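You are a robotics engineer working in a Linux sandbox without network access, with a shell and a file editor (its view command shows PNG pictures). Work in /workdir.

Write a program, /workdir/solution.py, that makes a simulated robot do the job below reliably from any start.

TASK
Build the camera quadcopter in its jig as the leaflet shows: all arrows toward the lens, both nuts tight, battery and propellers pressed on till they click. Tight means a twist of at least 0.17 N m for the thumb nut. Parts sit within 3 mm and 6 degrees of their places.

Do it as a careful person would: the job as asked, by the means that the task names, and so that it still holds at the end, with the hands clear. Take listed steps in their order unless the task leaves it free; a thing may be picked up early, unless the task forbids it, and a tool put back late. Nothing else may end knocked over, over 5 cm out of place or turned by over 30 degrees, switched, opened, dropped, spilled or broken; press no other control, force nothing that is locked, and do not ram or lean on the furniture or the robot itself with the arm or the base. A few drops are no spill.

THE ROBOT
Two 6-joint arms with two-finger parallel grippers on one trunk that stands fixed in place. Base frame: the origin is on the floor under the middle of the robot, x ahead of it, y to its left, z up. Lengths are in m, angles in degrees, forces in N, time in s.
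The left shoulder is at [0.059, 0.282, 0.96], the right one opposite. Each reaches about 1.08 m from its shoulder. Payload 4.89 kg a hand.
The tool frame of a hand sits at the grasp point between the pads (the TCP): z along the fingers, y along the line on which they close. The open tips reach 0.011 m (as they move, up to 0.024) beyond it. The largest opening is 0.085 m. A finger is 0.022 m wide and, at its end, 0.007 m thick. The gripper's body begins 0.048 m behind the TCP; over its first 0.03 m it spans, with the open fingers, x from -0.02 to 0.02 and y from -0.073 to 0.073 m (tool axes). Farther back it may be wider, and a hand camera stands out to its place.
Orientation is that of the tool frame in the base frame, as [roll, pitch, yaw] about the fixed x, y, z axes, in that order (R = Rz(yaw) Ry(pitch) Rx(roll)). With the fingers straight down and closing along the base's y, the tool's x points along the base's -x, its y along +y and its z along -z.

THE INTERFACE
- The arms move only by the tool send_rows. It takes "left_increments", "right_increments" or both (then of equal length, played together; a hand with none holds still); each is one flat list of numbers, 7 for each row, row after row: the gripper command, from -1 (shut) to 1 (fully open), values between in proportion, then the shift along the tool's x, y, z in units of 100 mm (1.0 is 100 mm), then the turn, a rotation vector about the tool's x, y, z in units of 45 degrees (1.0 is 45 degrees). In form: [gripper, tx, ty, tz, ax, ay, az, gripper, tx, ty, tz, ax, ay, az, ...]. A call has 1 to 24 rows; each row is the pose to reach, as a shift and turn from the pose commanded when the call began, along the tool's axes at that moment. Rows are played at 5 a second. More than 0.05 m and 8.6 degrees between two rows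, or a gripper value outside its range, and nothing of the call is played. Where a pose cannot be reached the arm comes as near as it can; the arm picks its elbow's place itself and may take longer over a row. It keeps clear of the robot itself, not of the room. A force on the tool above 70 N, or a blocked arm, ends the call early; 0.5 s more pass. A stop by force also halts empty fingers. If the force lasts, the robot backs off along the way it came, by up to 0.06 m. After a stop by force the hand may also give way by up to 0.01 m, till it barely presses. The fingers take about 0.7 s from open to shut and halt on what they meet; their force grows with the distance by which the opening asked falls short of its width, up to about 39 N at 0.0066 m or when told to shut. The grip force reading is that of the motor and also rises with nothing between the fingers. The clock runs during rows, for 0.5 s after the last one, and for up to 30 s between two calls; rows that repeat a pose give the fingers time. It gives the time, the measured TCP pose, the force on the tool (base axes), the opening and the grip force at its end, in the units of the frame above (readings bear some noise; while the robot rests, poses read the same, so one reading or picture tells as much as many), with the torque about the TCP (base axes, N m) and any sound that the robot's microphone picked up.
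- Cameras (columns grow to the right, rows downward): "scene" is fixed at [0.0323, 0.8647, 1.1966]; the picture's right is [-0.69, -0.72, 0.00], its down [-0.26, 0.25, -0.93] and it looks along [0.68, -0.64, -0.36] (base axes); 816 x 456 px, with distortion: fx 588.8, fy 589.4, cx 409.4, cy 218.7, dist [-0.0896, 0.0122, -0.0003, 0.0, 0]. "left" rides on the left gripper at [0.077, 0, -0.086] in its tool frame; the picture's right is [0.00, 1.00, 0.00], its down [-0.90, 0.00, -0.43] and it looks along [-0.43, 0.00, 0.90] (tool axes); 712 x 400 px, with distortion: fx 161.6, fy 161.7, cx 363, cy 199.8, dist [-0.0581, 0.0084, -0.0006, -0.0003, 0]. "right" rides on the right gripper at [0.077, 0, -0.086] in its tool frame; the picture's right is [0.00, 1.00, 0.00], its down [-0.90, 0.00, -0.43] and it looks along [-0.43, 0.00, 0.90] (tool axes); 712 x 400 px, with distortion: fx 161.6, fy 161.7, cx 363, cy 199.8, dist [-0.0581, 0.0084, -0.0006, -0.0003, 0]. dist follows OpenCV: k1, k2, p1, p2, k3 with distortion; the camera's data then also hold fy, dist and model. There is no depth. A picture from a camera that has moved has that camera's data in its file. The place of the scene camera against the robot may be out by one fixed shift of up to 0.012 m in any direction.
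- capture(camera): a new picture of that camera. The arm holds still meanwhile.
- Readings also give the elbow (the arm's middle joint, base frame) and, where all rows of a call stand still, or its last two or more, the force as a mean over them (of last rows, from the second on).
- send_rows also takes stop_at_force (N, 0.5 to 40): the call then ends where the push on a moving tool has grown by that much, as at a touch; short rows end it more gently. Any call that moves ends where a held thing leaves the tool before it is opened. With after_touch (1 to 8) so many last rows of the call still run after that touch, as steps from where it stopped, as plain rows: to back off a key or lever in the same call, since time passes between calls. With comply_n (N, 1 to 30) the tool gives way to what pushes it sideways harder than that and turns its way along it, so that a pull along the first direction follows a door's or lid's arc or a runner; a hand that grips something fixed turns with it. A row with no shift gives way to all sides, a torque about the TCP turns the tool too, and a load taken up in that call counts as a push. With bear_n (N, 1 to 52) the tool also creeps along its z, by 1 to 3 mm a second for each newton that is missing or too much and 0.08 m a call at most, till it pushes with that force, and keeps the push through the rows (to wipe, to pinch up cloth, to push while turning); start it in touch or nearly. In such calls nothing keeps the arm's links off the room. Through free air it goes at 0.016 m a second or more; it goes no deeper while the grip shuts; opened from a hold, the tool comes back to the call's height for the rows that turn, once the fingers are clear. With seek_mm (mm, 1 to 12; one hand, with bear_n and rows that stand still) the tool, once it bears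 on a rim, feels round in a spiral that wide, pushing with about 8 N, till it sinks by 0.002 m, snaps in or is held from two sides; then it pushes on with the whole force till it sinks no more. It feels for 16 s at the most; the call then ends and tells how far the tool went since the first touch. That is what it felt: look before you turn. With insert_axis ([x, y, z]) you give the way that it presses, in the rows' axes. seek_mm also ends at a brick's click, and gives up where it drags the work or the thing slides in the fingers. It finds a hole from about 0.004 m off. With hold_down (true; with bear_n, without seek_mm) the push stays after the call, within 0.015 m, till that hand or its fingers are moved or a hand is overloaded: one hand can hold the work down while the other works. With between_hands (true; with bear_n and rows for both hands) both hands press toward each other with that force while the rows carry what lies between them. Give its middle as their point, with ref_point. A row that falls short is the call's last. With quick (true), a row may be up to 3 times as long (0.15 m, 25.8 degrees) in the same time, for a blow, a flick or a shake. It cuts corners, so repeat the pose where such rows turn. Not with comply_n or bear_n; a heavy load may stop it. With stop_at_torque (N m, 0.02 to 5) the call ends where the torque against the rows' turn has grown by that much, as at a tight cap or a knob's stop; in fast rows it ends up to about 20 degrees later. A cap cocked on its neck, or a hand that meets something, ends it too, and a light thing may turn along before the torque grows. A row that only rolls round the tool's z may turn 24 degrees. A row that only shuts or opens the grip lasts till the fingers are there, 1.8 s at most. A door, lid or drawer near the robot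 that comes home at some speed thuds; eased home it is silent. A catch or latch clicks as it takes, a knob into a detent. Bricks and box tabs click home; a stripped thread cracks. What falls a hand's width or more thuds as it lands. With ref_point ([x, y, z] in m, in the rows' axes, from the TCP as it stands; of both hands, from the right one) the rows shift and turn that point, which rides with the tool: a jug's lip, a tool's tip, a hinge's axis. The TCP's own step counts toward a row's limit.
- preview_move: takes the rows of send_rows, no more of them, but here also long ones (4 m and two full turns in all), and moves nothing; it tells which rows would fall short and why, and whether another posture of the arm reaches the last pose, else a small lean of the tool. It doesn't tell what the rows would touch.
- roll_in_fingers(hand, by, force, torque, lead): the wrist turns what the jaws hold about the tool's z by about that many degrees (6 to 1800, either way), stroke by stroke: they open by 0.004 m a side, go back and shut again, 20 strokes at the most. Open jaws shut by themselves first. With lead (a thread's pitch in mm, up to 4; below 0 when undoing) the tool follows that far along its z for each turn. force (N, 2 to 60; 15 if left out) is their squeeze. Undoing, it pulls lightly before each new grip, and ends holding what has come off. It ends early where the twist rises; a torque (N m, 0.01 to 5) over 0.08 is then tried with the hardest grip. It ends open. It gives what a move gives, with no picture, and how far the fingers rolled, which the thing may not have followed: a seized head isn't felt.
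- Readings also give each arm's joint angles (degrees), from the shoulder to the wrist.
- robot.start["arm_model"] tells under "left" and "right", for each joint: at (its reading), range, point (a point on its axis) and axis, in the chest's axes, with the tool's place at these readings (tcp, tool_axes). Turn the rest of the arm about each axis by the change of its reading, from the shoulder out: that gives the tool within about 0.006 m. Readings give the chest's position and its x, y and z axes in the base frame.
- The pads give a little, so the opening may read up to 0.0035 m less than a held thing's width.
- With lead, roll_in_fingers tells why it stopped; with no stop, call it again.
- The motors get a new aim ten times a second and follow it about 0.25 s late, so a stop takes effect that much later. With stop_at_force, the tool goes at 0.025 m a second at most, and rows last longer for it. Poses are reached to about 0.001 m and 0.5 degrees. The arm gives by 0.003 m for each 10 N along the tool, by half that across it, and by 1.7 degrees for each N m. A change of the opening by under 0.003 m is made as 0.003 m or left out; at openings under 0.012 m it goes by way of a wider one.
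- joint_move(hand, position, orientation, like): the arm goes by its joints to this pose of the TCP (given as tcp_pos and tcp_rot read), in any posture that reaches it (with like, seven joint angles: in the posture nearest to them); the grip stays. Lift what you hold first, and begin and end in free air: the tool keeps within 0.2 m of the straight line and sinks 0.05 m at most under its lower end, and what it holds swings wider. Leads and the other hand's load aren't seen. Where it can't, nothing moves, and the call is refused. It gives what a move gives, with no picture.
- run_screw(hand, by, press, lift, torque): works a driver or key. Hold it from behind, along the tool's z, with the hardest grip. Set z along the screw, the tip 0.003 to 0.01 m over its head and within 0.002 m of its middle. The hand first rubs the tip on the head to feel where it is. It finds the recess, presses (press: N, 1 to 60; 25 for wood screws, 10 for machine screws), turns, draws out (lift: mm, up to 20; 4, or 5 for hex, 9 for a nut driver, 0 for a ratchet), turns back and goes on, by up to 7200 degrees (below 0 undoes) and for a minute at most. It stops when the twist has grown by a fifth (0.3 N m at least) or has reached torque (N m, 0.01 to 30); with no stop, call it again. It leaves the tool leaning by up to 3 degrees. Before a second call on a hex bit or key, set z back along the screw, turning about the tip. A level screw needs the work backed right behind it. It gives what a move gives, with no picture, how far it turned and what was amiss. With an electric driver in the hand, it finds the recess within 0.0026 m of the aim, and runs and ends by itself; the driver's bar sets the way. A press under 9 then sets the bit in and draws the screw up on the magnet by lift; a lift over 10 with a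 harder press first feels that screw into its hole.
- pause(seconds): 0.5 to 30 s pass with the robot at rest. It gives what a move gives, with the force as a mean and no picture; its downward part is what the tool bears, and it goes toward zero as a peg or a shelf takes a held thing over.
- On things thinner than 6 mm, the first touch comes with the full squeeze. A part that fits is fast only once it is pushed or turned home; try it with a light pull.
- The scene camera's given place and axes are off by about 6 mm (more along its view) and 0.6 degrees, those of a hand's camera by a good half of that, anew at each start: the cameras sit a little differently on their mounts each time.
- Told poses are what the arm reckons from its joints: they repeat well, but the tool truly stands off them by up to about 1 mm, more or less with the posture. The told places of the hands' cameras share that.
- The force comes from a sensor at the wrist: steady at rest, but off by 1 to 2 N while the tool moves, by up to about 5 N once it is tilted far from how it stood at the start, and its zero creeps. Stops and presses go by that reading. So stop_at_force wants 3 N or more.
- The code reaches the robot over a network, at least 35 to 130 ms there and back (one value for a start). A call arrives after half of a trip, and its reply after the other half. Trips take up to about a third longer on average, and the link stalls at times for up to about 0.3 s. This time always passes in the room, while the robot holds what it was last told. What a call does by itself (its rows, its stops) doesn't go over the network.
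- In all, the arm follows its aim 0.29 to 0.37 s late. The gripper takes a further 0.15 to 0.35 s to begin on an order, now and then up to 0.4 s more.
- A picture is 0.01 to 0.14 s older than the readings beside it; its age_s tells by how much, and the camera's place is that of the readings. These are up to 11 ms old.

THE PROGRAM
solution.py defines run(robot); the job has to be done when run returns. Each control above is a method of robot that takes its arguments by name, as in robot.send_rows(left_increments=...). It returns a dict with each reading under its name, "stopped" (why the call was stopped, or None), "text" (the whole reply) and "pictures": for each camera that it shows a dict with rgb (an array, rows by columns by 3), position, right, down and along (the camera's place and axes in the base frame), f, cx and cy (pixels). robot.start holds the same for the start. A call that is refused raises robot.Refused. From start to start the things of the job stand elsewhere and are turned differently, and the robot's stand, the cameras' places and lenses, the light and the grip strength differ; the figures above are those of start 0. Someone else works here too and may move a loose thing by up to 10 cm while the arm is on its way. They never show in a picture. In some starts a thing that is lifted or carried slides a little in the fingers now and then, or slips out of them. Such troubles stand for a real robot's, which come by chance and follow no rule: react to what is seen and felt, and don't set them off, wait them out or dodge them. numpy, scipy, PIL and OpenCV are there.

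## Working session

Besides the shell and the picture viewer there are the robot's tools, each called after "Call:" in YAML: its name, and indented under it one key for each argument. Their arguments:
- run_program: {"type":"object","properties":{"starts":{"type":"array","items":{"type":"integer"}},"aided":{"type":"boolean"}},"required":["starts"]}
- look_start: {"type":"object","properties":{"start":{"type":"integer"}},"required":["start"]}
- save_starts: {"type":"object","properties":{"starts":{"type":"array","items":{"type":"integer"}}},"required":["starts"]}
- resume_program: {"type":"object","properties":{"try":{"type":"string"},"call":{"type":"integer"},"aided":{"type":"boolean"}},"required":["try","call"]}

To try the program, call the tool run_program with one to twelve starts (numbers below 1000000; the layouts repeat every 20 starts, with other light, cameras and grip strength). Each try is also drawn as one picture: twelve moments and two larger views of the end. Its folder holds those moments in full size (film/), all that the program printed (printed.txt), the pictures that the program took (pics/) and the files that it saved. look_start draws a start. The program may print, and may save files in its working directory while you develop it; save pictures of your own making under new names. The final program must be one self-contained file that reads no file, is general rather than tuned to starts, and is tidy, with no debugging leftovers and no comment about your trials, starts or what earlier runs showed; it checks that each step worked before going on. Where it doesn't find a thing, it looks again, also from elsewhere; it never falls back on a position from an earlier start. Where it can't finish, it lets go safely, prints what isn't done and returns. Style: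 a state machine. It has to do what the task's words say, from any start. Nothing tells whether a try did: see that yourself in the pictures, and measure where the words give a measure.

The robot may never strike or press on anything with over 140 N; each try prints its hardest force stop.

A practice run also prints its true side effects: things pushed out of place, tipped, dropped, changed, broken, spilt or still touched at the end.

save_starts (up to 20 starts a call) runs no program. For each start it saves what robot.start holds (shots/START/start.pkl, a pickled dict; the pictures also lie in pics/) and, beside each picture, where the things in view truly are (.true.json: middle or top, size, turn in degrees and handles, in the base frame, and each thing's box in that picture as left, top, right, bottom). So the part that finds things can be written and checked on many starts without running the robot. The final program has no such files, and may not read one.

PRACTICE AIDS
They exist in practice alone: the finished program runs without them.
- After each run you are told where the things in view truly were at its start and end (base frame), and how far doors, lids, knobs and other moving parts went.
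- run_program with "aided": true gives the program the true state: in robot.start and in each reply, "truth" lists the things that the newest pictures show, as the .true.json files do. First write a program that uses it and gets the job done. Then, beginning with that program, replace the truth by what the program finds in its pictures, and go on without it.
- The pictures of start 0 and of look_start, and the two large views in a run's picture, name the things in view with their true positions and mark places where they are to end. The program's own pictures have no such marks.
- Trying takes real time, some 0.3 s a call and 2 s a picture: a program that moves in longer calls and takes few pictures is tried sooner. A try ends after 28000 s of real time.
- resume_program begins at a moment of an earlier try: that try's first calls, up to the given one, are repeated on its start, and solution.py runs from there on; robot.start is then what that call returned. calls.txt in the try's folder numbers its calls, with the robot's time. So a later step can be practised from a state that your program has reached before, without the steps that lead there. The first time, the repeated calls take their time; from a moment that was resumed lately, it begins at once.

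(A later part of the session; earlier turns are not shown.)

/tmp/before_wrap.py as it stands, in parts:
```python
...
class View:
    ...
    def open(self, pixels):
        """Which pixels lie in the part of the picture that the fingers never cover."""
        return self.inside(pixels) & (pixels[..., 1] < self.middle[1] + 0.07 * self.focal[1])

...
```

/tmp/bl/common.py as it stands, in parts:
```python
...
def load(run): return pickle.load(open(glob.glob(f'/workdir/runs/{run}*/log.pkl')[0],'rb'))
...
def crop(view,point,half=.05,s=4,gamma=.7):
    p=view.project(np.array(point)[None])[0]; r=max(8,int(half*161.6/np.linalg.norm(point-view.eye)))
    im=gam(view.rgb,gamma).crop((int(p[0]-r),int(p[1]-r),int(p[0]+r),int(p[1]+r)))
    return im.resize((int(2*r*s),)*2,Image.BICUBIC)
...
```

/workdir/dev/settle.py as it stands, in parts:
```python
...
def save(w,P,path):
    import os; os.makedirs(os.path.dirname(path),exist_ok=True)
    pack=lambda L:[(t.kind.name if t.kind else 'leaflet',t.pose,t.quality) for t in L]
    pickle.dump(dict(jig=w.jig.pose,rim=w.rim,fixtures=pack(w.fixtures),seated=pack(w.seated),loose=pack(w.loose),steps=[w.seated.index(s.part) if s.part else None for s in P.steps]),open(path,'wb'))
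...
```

```bash
cd /workdir; cat /tmp/endsheet.py; wc -l runs/048_start249/calls.txt; cut -c1-220 runs/048_start249/calls.txt | head -5
```

```text
import sys,glob,json,numpy as np
from PIL import Image,ImageDraw
o=Image.new('RGB',(1800,900))
for k,d in enumerate(sorted(glob.glob(f'/workdir/runs/{sys.argv[1]}_*/'))):
    best=None
    for f in sorted(glob.glob(d+'pics/*.png'))[-2:]:
        im=Image.open(f).convert('RGB'); a=np.asarray(im).astype(int); m=(a[...,0]>1.7*a[...,2])&(a[...,1]>0.72*a[...,0])&(a[...,1]>1.7*a[...,2])&(a[...,0]>90)&(a[...,0]>a[...,1])
        if m.sum() and (not best or m.sum()>best[0]): best=(m.sum(),im,np.median(np.argwhere(m),0))
    _,im,(y,x)=best; r=170
    t=im.crop((int(x-r),int(y-r),int(x+r),int(y+r))).resize((450,450),Image.BICUBIC); ImageDraw.Draw(t).text((3,3),d[-9:],fill='yellow'); o.paste(t,(450*(k%4),450*(k//4)))
o.save('/tmp/a.png')
641 runs/048_start249/calls.txt
1 1.5 s send_rows
2 1.5 s capture
3 3.2 s send_rows
4 3.3 s capture
5 6.2 s send_rows
```

View /workdir/runs/048_start249/film.png

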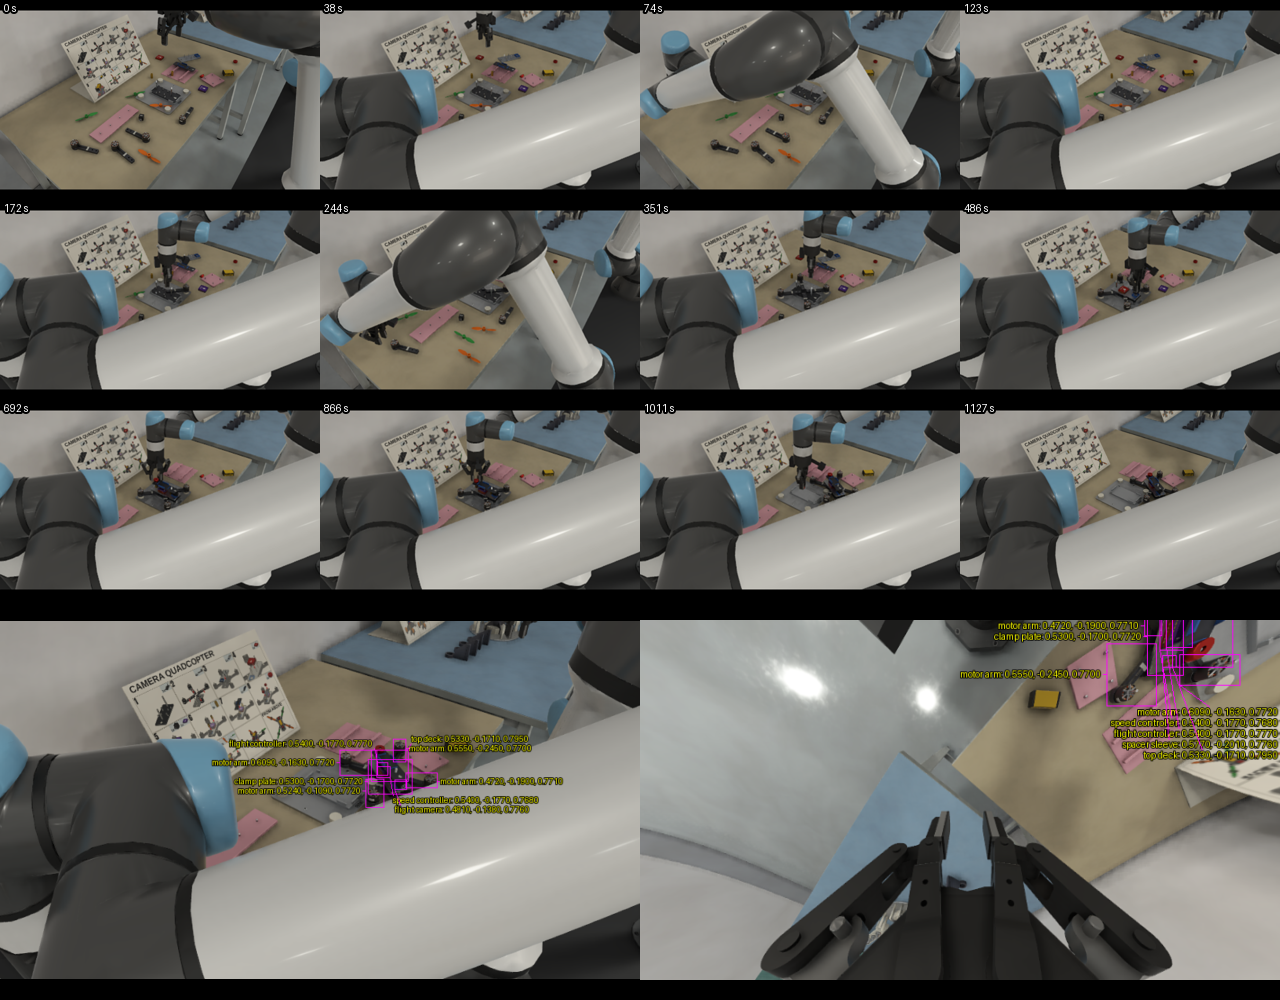

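```bash
cd /workdir; awk '{print $1,$2,$4,$5,$6}' runs/048_start249/calls.txt | sed -n 200,420p | paste - - - - | cut -c1-200; ls runs/048_start249/pics | grep png | tr '\n' ' '
```

```text
200 316.0 send_rows  	201 333.3 send_rows  	202 334.4 send_rows  	203 335.9 send_rows  
204 337.0 send_rows  	205 338.5 send_rows  	206 338.5 capture  	207 340.3 send_rows  
208 340.3 capture  	209 343.1 send_rows  	210 344.0 send_rows  	211 344.9 send_rows  
212 349.1 send_rows  	213 349.1 capture  	214 351.1 send_rows  	215 351.1 capture  
216 353.4 send_rows  	217 353.4 capture  	218 354.9 send_rows  	219 355.0 capture  
220 356.6 send_rows  	221 356.7 capture  	222 358.0 send_rows  	223 358.0 capture  
224 360.1 send_rows  	225 360.1 capture  	226 361.6 send_rows  	227 361.7 capture  
228 364.6 send_rows  	229 365.4 send_rows  	230 366.3 send_rows  	231 366.4 capture  
232 367.9 send_rows  	233 367.9 capture  	234 369.5 send_rows  	235 371.6 send_rows  
236 373.9 send_rows  	237 373.9 capture  	238 375.7 send_rows  	239 379.7 send_rows  
240 379.7 capture  	241 381.6 send_rows  	242 381.7 capture  	243 383.5 send_rows  
244 386.7 send_rows  	245 392.4 send_rows  	246 393.7 send_rows  	247 395.2 send_rows  
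248 396.3 send_rows  	249 398.2 send_rows  	250 398.2 capture  	251 399.5 send_rows  
252 399.6 capture  	253 403.6 send_rows  	254 403.7 capture  	255 406.1 send_rows  
256 406.1 capture  	257 407.8 send_rows  	258 409.9 send_rows  	259 411.3 send_rows  
260 411.4 capture  	261 413.1 send_rows  	262 415.9 send_rows  	263 415.9 capture  
264 417.4 send_rows  	265 417.4 capture  	266 419.2 send_rows  	267 423.7 send_rows  
268 425.2 send_rows  	269 426.3 send_rows  	270 428.0 send_rows  	271 428.1 capture  
272 429.4 send_rows  	273 429.4 capture  	274 432.2 send_rows  	275 436.5 send_rows  
276 436.6 capture  	277 438.1 send_rows  	278 438.1 capture  	279 439.6 send_rows  
280 441.7 send_rows  	281 443.2 send_rows  	282 443.2 capture  	283 444.9 send_rows  
284 448.1 send_rows  	285 448.1 capture  	286 450.1 send_rows  	287 450.1 capture  
288 451.9 send_rows  	289 453.9 send_rows  	290 460.6 send_rows  	291 461.4 send_rows  
292 462.9 send_rows  	293 464.0 send_rows  	294 465.9 send_rows  	295 465.9 capture  
296 467.9 send_rows  	297 467.9 capture  	298 469.8 pause  	299 470.8 send_rows  
300 473.4 send_rows  	301 475.9 send_rows  	302 476.0 capture  	303 477.3 send_rows  
304 477.4 capture  	305 478.7 send_rows  	306 478.7 capture  	307 480.9 send_rows  
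308 483.0 send_rows  	309 484.4 send_rows  	310 484.5 capture  	311 486.2 send_rows  
312 488.5 send_rows  	313 488.6 capture  	314 490.9 send_rows  	315 490.9 capture  
316 493.1 send_rows  	317 495.8 send_rows  	318 497.1 send_rows  	319 498.2 send_rows  
320 499.9 send_rows  	321 499.9 capture  	322 501.2 send_rows  	323 501.3 capture  
324 503.8 send_rows  	325 503.8 capture  	326 506.2 send_rows  	327 506.3 capture  
328 507.8 send_rows  	329 509.8 send_rows  	330 512.1 send_rows  	331 512.2 capture  
332 513.9 send_rows  	333 516.6 send_rows  	334 516.7 capture  	335 518.2 send_rows  
336 518.2 capture  	337 520.1 send_rows  	338 523.6 send_rows  	339 525.1 send_rows  
340 526.2 send_rows  	341 528.1 send_rows  	342 528.1 capture  	343 529.5 send_rows  
344 529.5 capture  	345 532.1 send_rows  	346 532.1 capture  	347 533.6 send_rows  
348 533.7 capture  	349 535.9 send_rows  	350 538.0 send_rows  	351 539.7 send_rows  
352 539.7 capture  	353 541.4 send_rows  	354 543.1 send_rows  	355 543.2 capture  
356 544.7 send_rows  	357 544.7 capture  	358 546.5 send_rows  	359 549.7 send_rows  
360 555.3 send_rows  	361 556.5 send_rows  	362 558.0 send_rows  	363 559.1 send_rows  
364 561.0 send_rows  	365 561.1 capture  	366 562.6 send_rows  	367 562.9 capture  
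368 565.3 send_rows  	369 565.4 capture  	370 566.9 send_rows  	371 566.9 capture  
372 569.1 send_rows  	373 571.2 send_rows  	374 572.9 send_rows  	375 572.9 capture  
376 574.6 send_rows  	377 576.5 send_rows  	378 576.6 capture  	379 578.1 send_rows  
380 578.1 capture  	381 580.0 send_rows  	382 583.3 send_rows  	383 588.5 send_rows  
384 589.8 send_rows  	385 591.3 send_rows  	386 592.4 send_rows  	387 594.3 send_rows  
388 594.3 capture  	389 595.8 send_rows  	390 595.9 capture  	391 598.8 send_rows  
392 598.8 capture  	393 600.8 send_rows  	394 600.8 capture  	395 603.7 send_rows  
396 603.8 capture  	397 605.3 send_rows  	398 605.4 capture  	399 606.9 send_rows  
400 609.0 send_rows  	401 610.7 send_rows  	402 610.7 capture  	403 612.5 send_rows  
404 614.8 send_rows  	405 614.9 capture  	406 616.4 send_rows  	407 616.4 capture  
408 618.0 send_rows  	409 621.1 send_rows  	410 623.0 send_rows  	411 633.4 send_rows  
412 634.5 send_rows  	413 636.0 send_rows  	414 637.1 send_rows  	415 638.4 send_rows  
416 638.4 capture  	417 639.7 send_rows  	418 639.8 capture  	419 643.5 send_rows  
420 643.7 capture  			
000_left.png 000_right.png 000_scene.png 002_left.png 004_right.png 010_right.png 013_right.png 015_right.png 017_right.png 020_right.png 022_right.png 025_right.png 027_right.png 029_right.png 031_right.png 034_right.png 036_right.png 039_right.png 041_right.png 044_right.png 056_left.png 058_left.png 060_left.png 063_left.png 065_left.png 068_left.png 070_left.png 072_left.png 074_left.png 077_left.png 079_left.png 082_left.png 086_left.png 088_left.png 091_left.png 102_right.png 105_right.png 109_right.png 113_right.png 119_right.png 121_right.png 126_right.png 129_right.png 132_right.png 139_right.png 141_right.png 144_left.png 146_left.png 151_left.png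 154_left.png 157_left.png 163_left.png 166_left.png 173_right.png 175_right.png 177_right.png 181_right.png 185_right.png 192_left.png 194_left.png 198_left.png 201_left.png 204_left.png 214_left.png 216_left.png 218_left.png 220_left.png 225_left.png 228_left.png 230_left.png 241_left.png 243_left.png 248_right.png 251_right.png 253_right.png 255_right.png 257_right.png 259_right.png 261_right.png 263_right.png 267_right.png 269_right.png 274_right.png 277_right.png 279_right.png 288_right.png 290_right.png 292_right.png 294_right.png 298_right.png 302_right.png 304_right.png 310_right.png 312_right.png 316_left.png 318_left.png 322_left.png 325_left.png 327_left.png 336_left.png 338_left.png 343_right.png 345_right.png 347_right.png 351_right.png 355_right.png 357_right.png 363_right.png 365_right.png 367_right.png 369_right.png 374_right.png 377_right.png 379_right.png 385_right.png 387_right.png 389_right.png 391_right.png 396_right.png 399_right.png 401_right.png 409_right.png 411_right.png 413_right.png 415_right.png 420_right.png 423_right.png 425_right.png 433_right.png 435_right.png 437_right.png 440_right.png 442_right.png 444_right.png 448_right.png 451_right.png 453_right.png 463_right.png 465_right.png 467_right.png 469_right.png 473_right.png 476_right.png 478_right.png 509_right.png 511_right.png 513_right.png 515_right.png 517_right.png 521_right.png 524_right.png 526_right.png 540_right.png 542_right.png 555_right.png 557_right.png 559_right.png 561_right.png 563_right.png 565_right.png 568_right.png 570_right.png 572_right.png 574_right.png 576_right.png 578_right.png 582_right.png 585_right.png 587_right.png 595_right.png 600_right.png 602_right.png 606_right.png 610_right.png 612_right.png 615_right.png 620_right.png 622_right.png 626_right.png 629_right.png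 631_right.png 634_right.png 639_right.png 641_right.png 645_right.png 648_right.png 650_right.png 654_right.png 659_right.png 661_right.png 665_right.png 668_right.png 670_right.png 673_right.png 678_right.png 680_right.png 684_right.png 687_right.png 689_right.png 692_right.png 
```

```bash
cd /workdir; awk '{print $1,$2,$4}' runs/048_start249/calls.txt | sed -n 420,641p | paste - - - - - - | cut -c1-220; cat runs/048_start249/pics/570_right.json | head -c 900; echo
python3 - <<'E'
import glob,json
from PIL import Image,ImageDraw
fs=[f for f in sorted(glob.glob('runs/048_start249/pics/*.png')) if 540<=int(f.split('/')[-1][:3])<=631]
print(len(fs))
for s,part in enumerate((fs[:16],fs[16:32])):
    o=Image.new('RGB',(1920,1440))
    for k,f in enumerate(part):
        im=Image.open(f).convert('RGB').crop((156,0,556,300)).resize((480,360),Image.BICUBIC)
        j=json.load(open(f[:-4]+'.json'))
        ImageDraw.Draw(im).text((3,3),f.split('/')[-1]+' '+str([round(x,3) for x in j['position']]),fill='yellow')
        o.paste(im,(480*(k%4),360*(k//4)))
    o.save(f'/tmp/s{s}.png')
E
```

```text
420 643.7 capture	421 645.2 send_rows	422 645.2 capture	423 647.0 send_rows	424 649.1 send_rows	425 650.7 send_rows
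426 650.8 capture	427 652.5 send_rows	428 656.8 send_rows	429 656.9 capture	430 658.4 send_rows	431 658.4 capture
432 660.3 send_rows	433 662.5 send_rows	434 692.1 roll_in_fingers	435 693.2 send_rows	436 723.0 roll_in_fingers	437 761.0 roll_in_fingers
438 791.1 roll_in_fingers	439 792.2 send_rows	440 822.4 roll_in_fingers	441 823.5 send_rows	442 859.4 roll_in_fingers	443 861.1 send_rows
444 862.1 pause	445 863.2 pause	446 864.2 pause	447 865.7 send_rows	448 866.8 send_rows	449 867.8 send_rows
450 868.9 send_rows	451 870.0 send_rows	452 871.0 send_rows	453 872.1 send_rows	454 873.2 send_rows	455 874.7 send_rows
456 875.7 send_rows	457 877.0 send_rows	458 877.1 capture	459 878.4 send_rows	460 878.4 capture	461 882.7 send_rows
462 882.7 capture	463 884.3 send_rows	464 884.3 capture	465 885.8 send_rows	466 885.9 capture	467 887.5 send_rows
468 889.5 send_rows	469 891.2 send_rows	470 891.2 capture	471 893.0 send_rows	472 895.8 send_rows	473 895.8 capture
474 897.7 send_rows	475 897.8 capture	476 900.1 send_rows	477 901.8 send_rows	478 910.0 send_rows	479 911.4 send_rows
480 913.3 send_rows	481 920.0 send_rows	482 921.2 send_rows	483 923.0 send_rows	484 924.6 send_rows	485 925.5 send_rows
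486 926.3 send_rows	487 928.0 send_rows	488 928.1 capture	489 930.0 send_rows	490 930.0 capture	491 932.0 pause
492 934.6 send_rows	493 935.5 send_rows	494 937.0 pause	495 938.7 send_rows	496 940.3 pause	497 941.2 send_rows
498 943.1 send_rows	499 944.2 send_rows	500 945.1 send_rows	501 946.0 send_rows	502 947.5 send_rows	503 947.5 capture
504 949.1 send_rows	505 949.1 capture	506 950.6 send_rows	507 950.7 capture	508 952.2 send_rows	509 952.2 capture
510 957.2 send_rows	511 957.2 capture	512 958.6 send_rows	513 958.6 capture	514 959.9 send_rows	515 960.0 capture
516 961.5 send_rows	517 961.5 capture	518 963.3 send_rows	519 963.3 capture	520 967.5 send_rows	521 967.5 capture
522 968.8 send_rows	523 968.9 capture	524 970.2 send_rows	525 970.2 capture	526 971.8 send_rows	527 973.9 send_rows
528 975.3 send_rows	529 975.4 capture	530 977.1 send_rows	531 979.4 send_rows	532 979.5 capture	533 981.4 send_rows
534 981.4 capture	535 983.3 pause	536 985.9 send_rows	537 986.8 send_rows	538 988.3 pause	539 990.1 send_rows
540 991.0 send_rows	541 991.8 send_rows	542 991.9 capture	543 996.2 send_rows	544 997.6 send_rows	545 998.7 send_rows
546 1000.3 send_rows	547 1000.3 capture	548 1001.8 send_rows	549 1001.9 capture	550 1003.5 send_rows	551 1005.5 send_rows
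552 1007.2 send_rows	553 1007.2 capture	554 1008.9 send_rows	555 1011.3 send_rows	556 1011.3 capture	557 1013.2 send_rows
558 1013.3 capture	559 1015.2 pause	560 1017.8 send_rows	561 1017.8 capture	562 1021.3 send_rows	563 1022.8 send_rows
564 1023.8 send_rows	565 1025.4 send_rows	566 1025.4 capture	567 1027.0 send_rows	568 1027.0 capture	569 1028.6 send_rows
570 1030.6 send_rows	571 1032.3 send_rows	572 1032.3 capture	573 1034.0 send_rows	574 1036.4 send_rows	575 1036.4 capture
576 1038.3 send_rows	577 1038.4 capture	578 1040.3 pause	579 1042.8 send_rows	580 1042.9 capture	581 1046.2 send_rows
582 1047.6 send_rows	583 1048.7 send_rows	584 1050.2 send_rows	585 1050.3 capture	586 1051.8 send_rows	587 1051.9 capture
588 1053.4 send_rows	589 1055.5 send_rows	590 1057.2 send_rows	591 1057.2 capture	592 1058.9 send_rows	593 1061.3 send_rows
594 1061.3 capture	595 1063.2 send_rows	596 1063.3 capture	597 1065.2 pause	598 1067.7 send_rows	599 1067.8 capture
600 1071.1 send_rows	601 1072.4 send_rows	602 1073.5 send_rows	603 1075.1 send_rows	604 1075.1 capture	605 1076.6 send_rows
606 1076.7 capture	607 1078.2 send_rows	608 1080.3 send_rows	609 1081.8 send_rows	610 1081.8 capture	611 1083.5 send_rows
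612 1085.9 send_rows	613 1085.9 capture	614 1087.8 send_rows	615 1087.9 capture	616 1089.8 pause	617 1092.3 send_rows
618 1092.4 capture	619 1095.7 send_rows	620 1097.1 send_rows	621 1098.2 send_rows	622 1099.8 send_rows	623 1099.8 capture
624 1101.3 send_rows	625 1101.4 capture	626 1103.0 send_rows	627 1105.0 send_rows	628 1106.7 send_rows	629 1106.7 capture
630 1108.5 send_rows	631 1110.8 send_rows	632 1110.8 capture	633 1112.7 send_rows	634 1112.8 capture	635 1114.7 pause
636 1117.2 send_rows	637 1117.3 capture	638 1120.7 send_rows	639 1122.2 send_rows	640 1123.2 send_rows	641 1126.9 send_rows
{"position": [0.5392, -0.257, 0.9445], "right": [-0.5204, 0.8539, 0.0052], "down": [0.7698, 0.4665, 0.4357], "along": [0.3696, 0.2307, -0.9001], "f": 161.6, "cx": 363.0, "cy": 199.8, "fy": 161.7, "dist": [-0.0581, 0.0084, -0.0006, -0.0003, 0], "model": "radial", "age_s": 0.024}
29
```

View /tmp/s0.png

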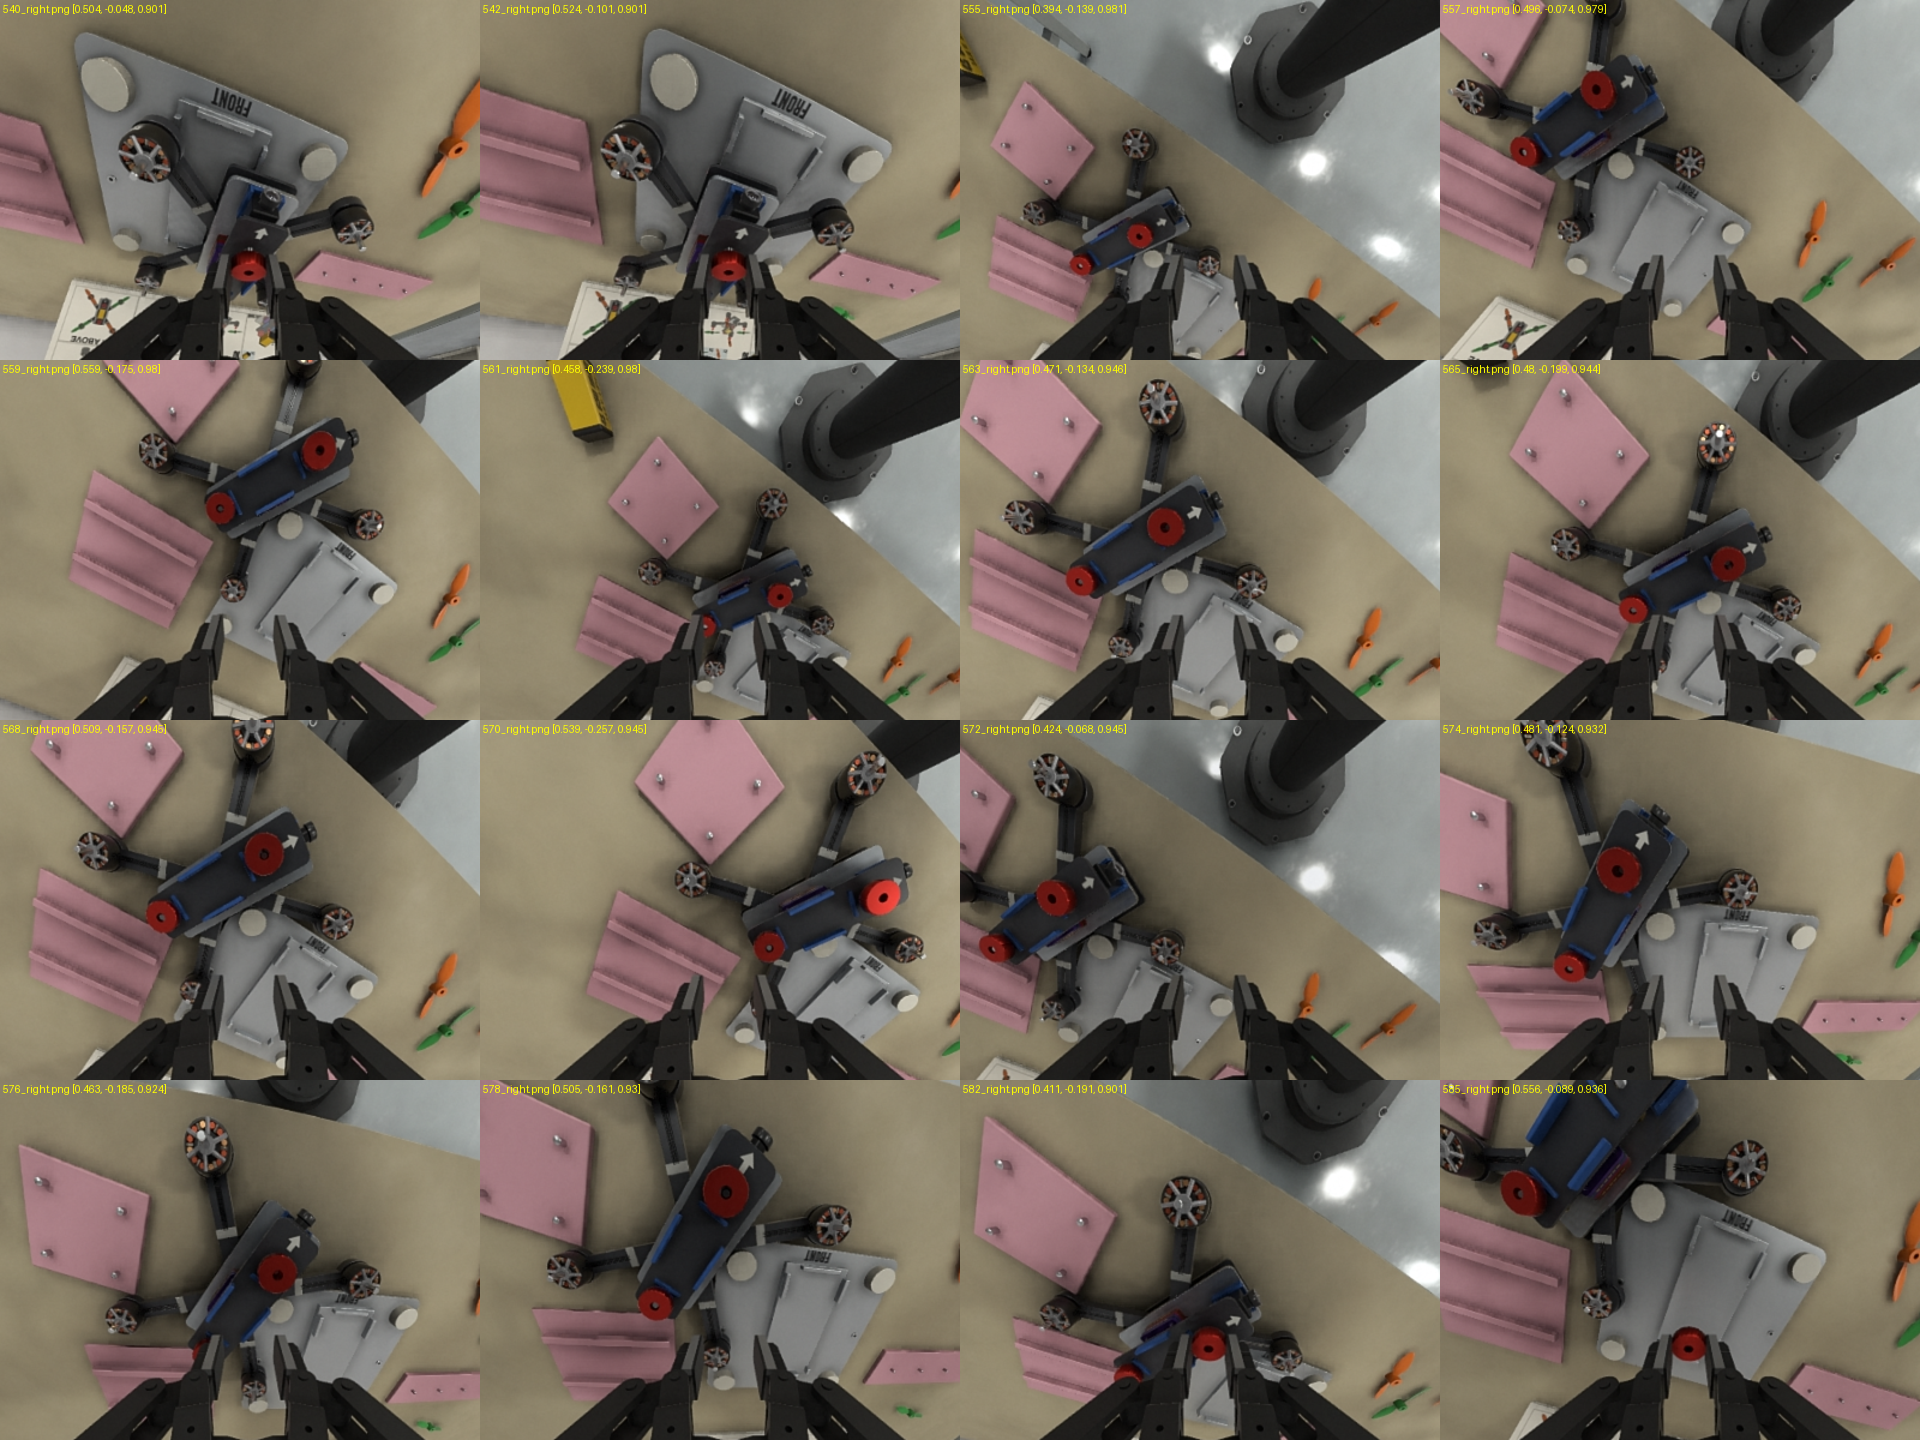

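View /tmp/s1.png

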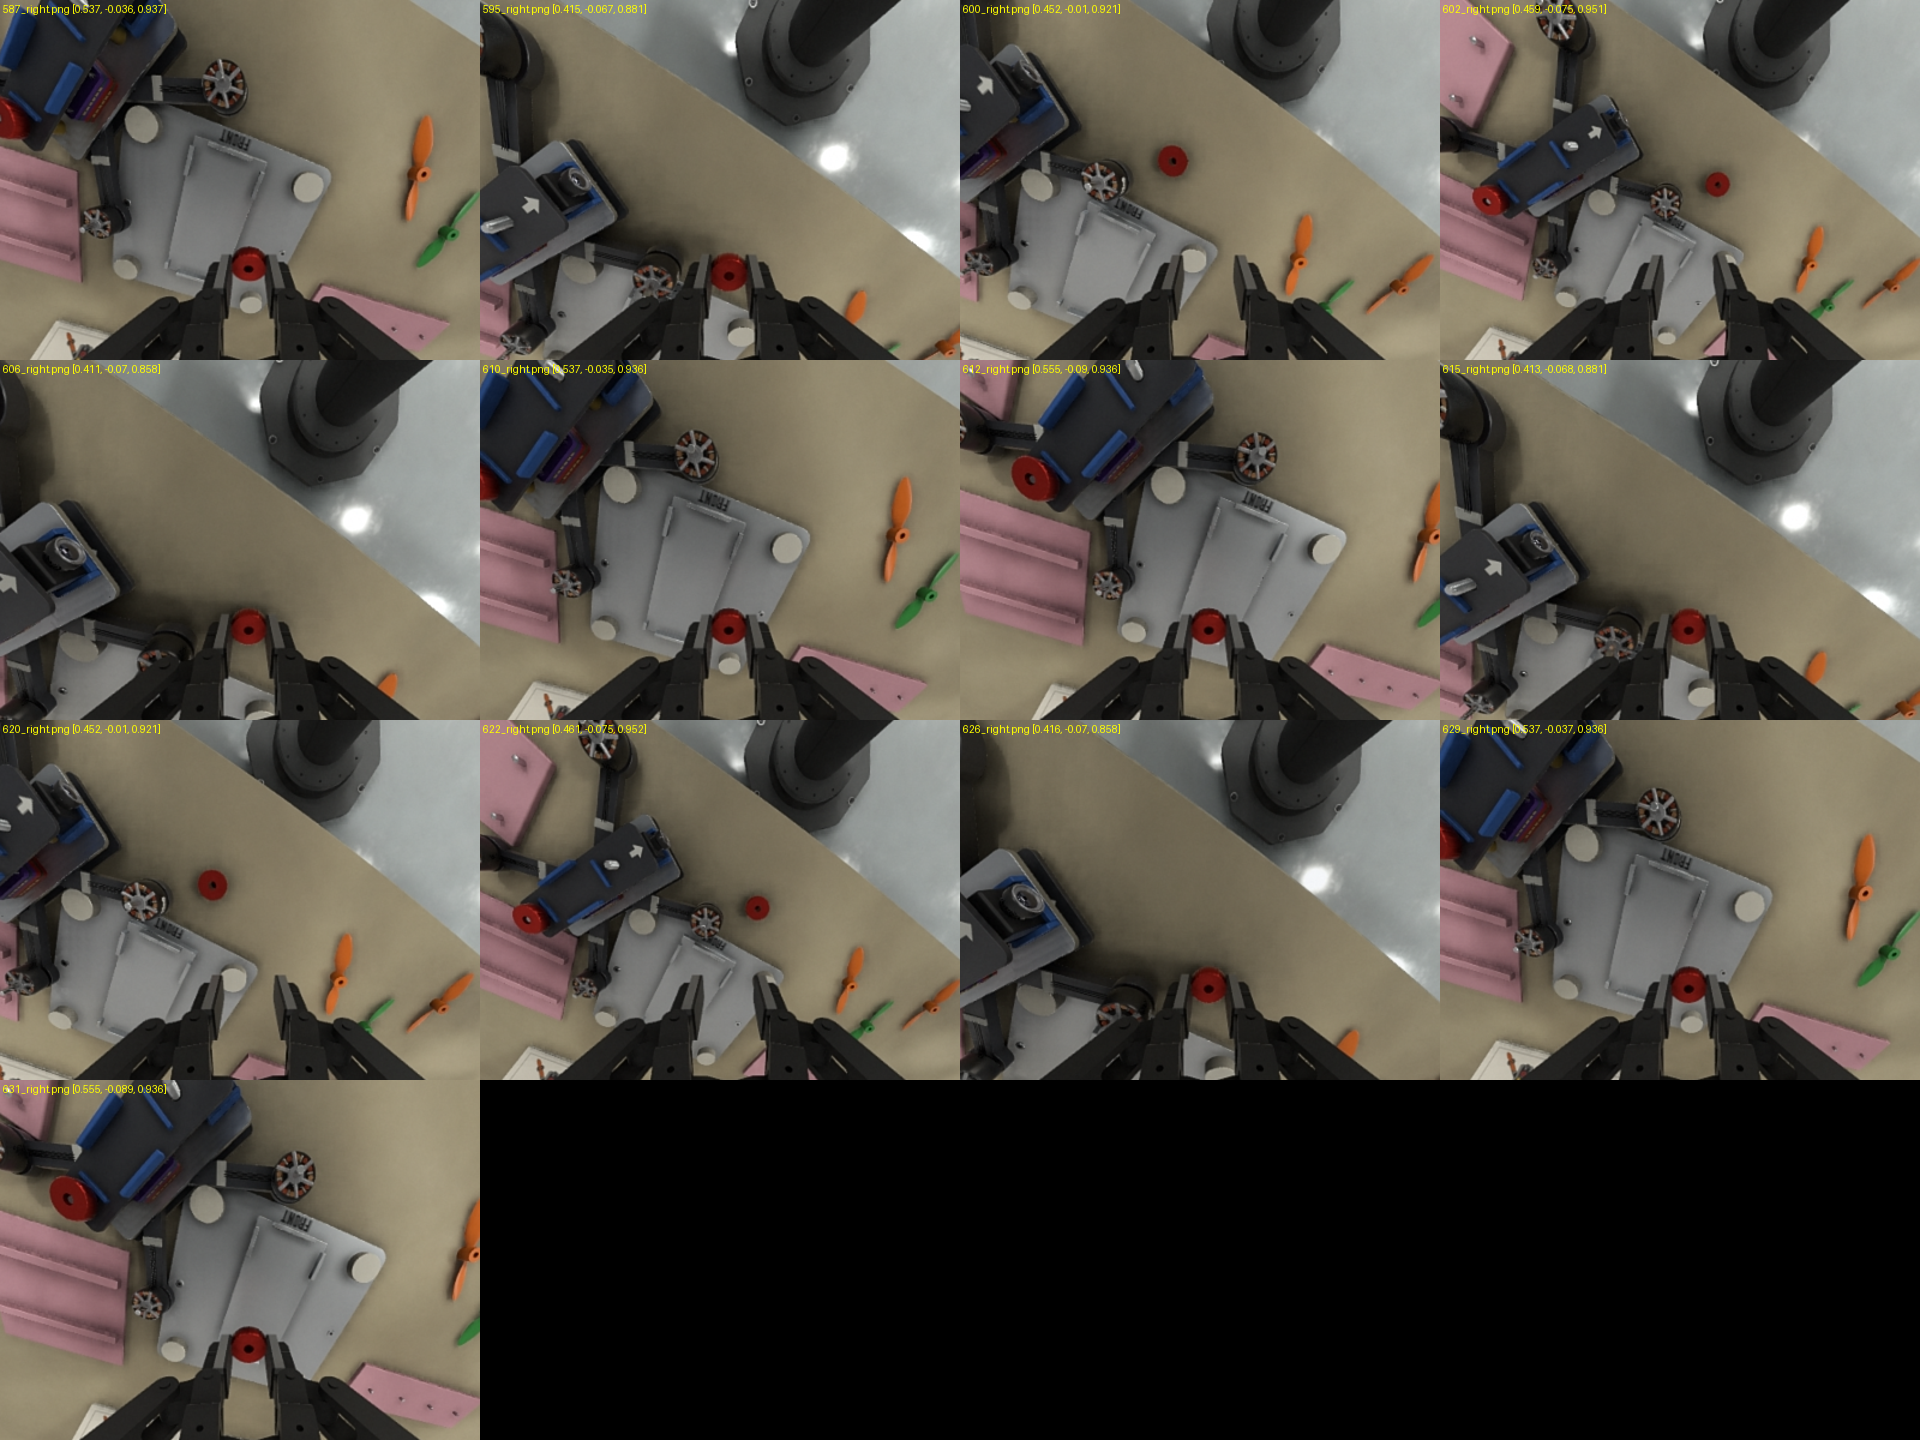

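```bash
cd /workdir; grep -n "def \|^class " solution.py | sed -n '/class Builder\|class Job\|class Machine\|class Assembly/,$p' | head -120; grep -n "def " solution.py | tail -90 | head -0; ls dev/src
```

```text
2338:class Job:
2348:    def __init__(self, robot):
2359:    def run(self, state):
2369:    def survey(self):
2381:    def choose(self):
2408:    def audit(self):
2423:    def recheck(self):
2434:    def reopen(self, step):
2441:    def examine(self):
2447:    def search(self):
2456:    def inspect(self):
2464:    def take(self):
2491:    def drag(self):
2506:    def let_go(self, opening):
2513:    def set_down(self):
2533:    def aim(self):
2544:    def insert(self):
2570:    def mount(self):
2576:    def push(self):
2583:    def screw(self):
2599:    def tighten(self):
2612:    def release(self):
2617:    def verify(self):
2649:    def regrip(self):
2659:    def straighten(self):
2668:    def press(self):
2693:    def record(self):
2703:    def recover(self):
2730:    def finish(self):
2744:def run(robot):
a_geometry.py
b_solids.py
c_hand_shape.py
c_models.py
d_edges.py
e_search.py
e_tumble.py
f_jig.py
g_motion.py
h_world.py
i_plan.py
j_look.py
k_job.py
```

```bash
cd /workdir; python3 - <<'E'
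import glob,json
from PIL import Image,ImageDraw
fs=[f for f in sorted(glob.glob('runs/048_start249/pics/*.png')) if 509<=int(f.split('/')[-1][:3])<=542]
o=Image.new('RGB',(1920,1080))
for k,f in enumerate(fs):
    im=Image.open(f).convert('RGB').crop((236,80,496,275)).resize((480,360),Image.BICUBIC)
    j=json.load(open(f[:-4]+'.json'))
    ImageDraw.Draw(im).text((3,3),f.split('/')[-1]+' '+str([round(x,3) for x in j['position']]),fill='yellow')
    o.paste(im,(480*(k%4),360*(k//4)))
o.save('/tmp/s0.png')
E
```

```text
(no output)
```

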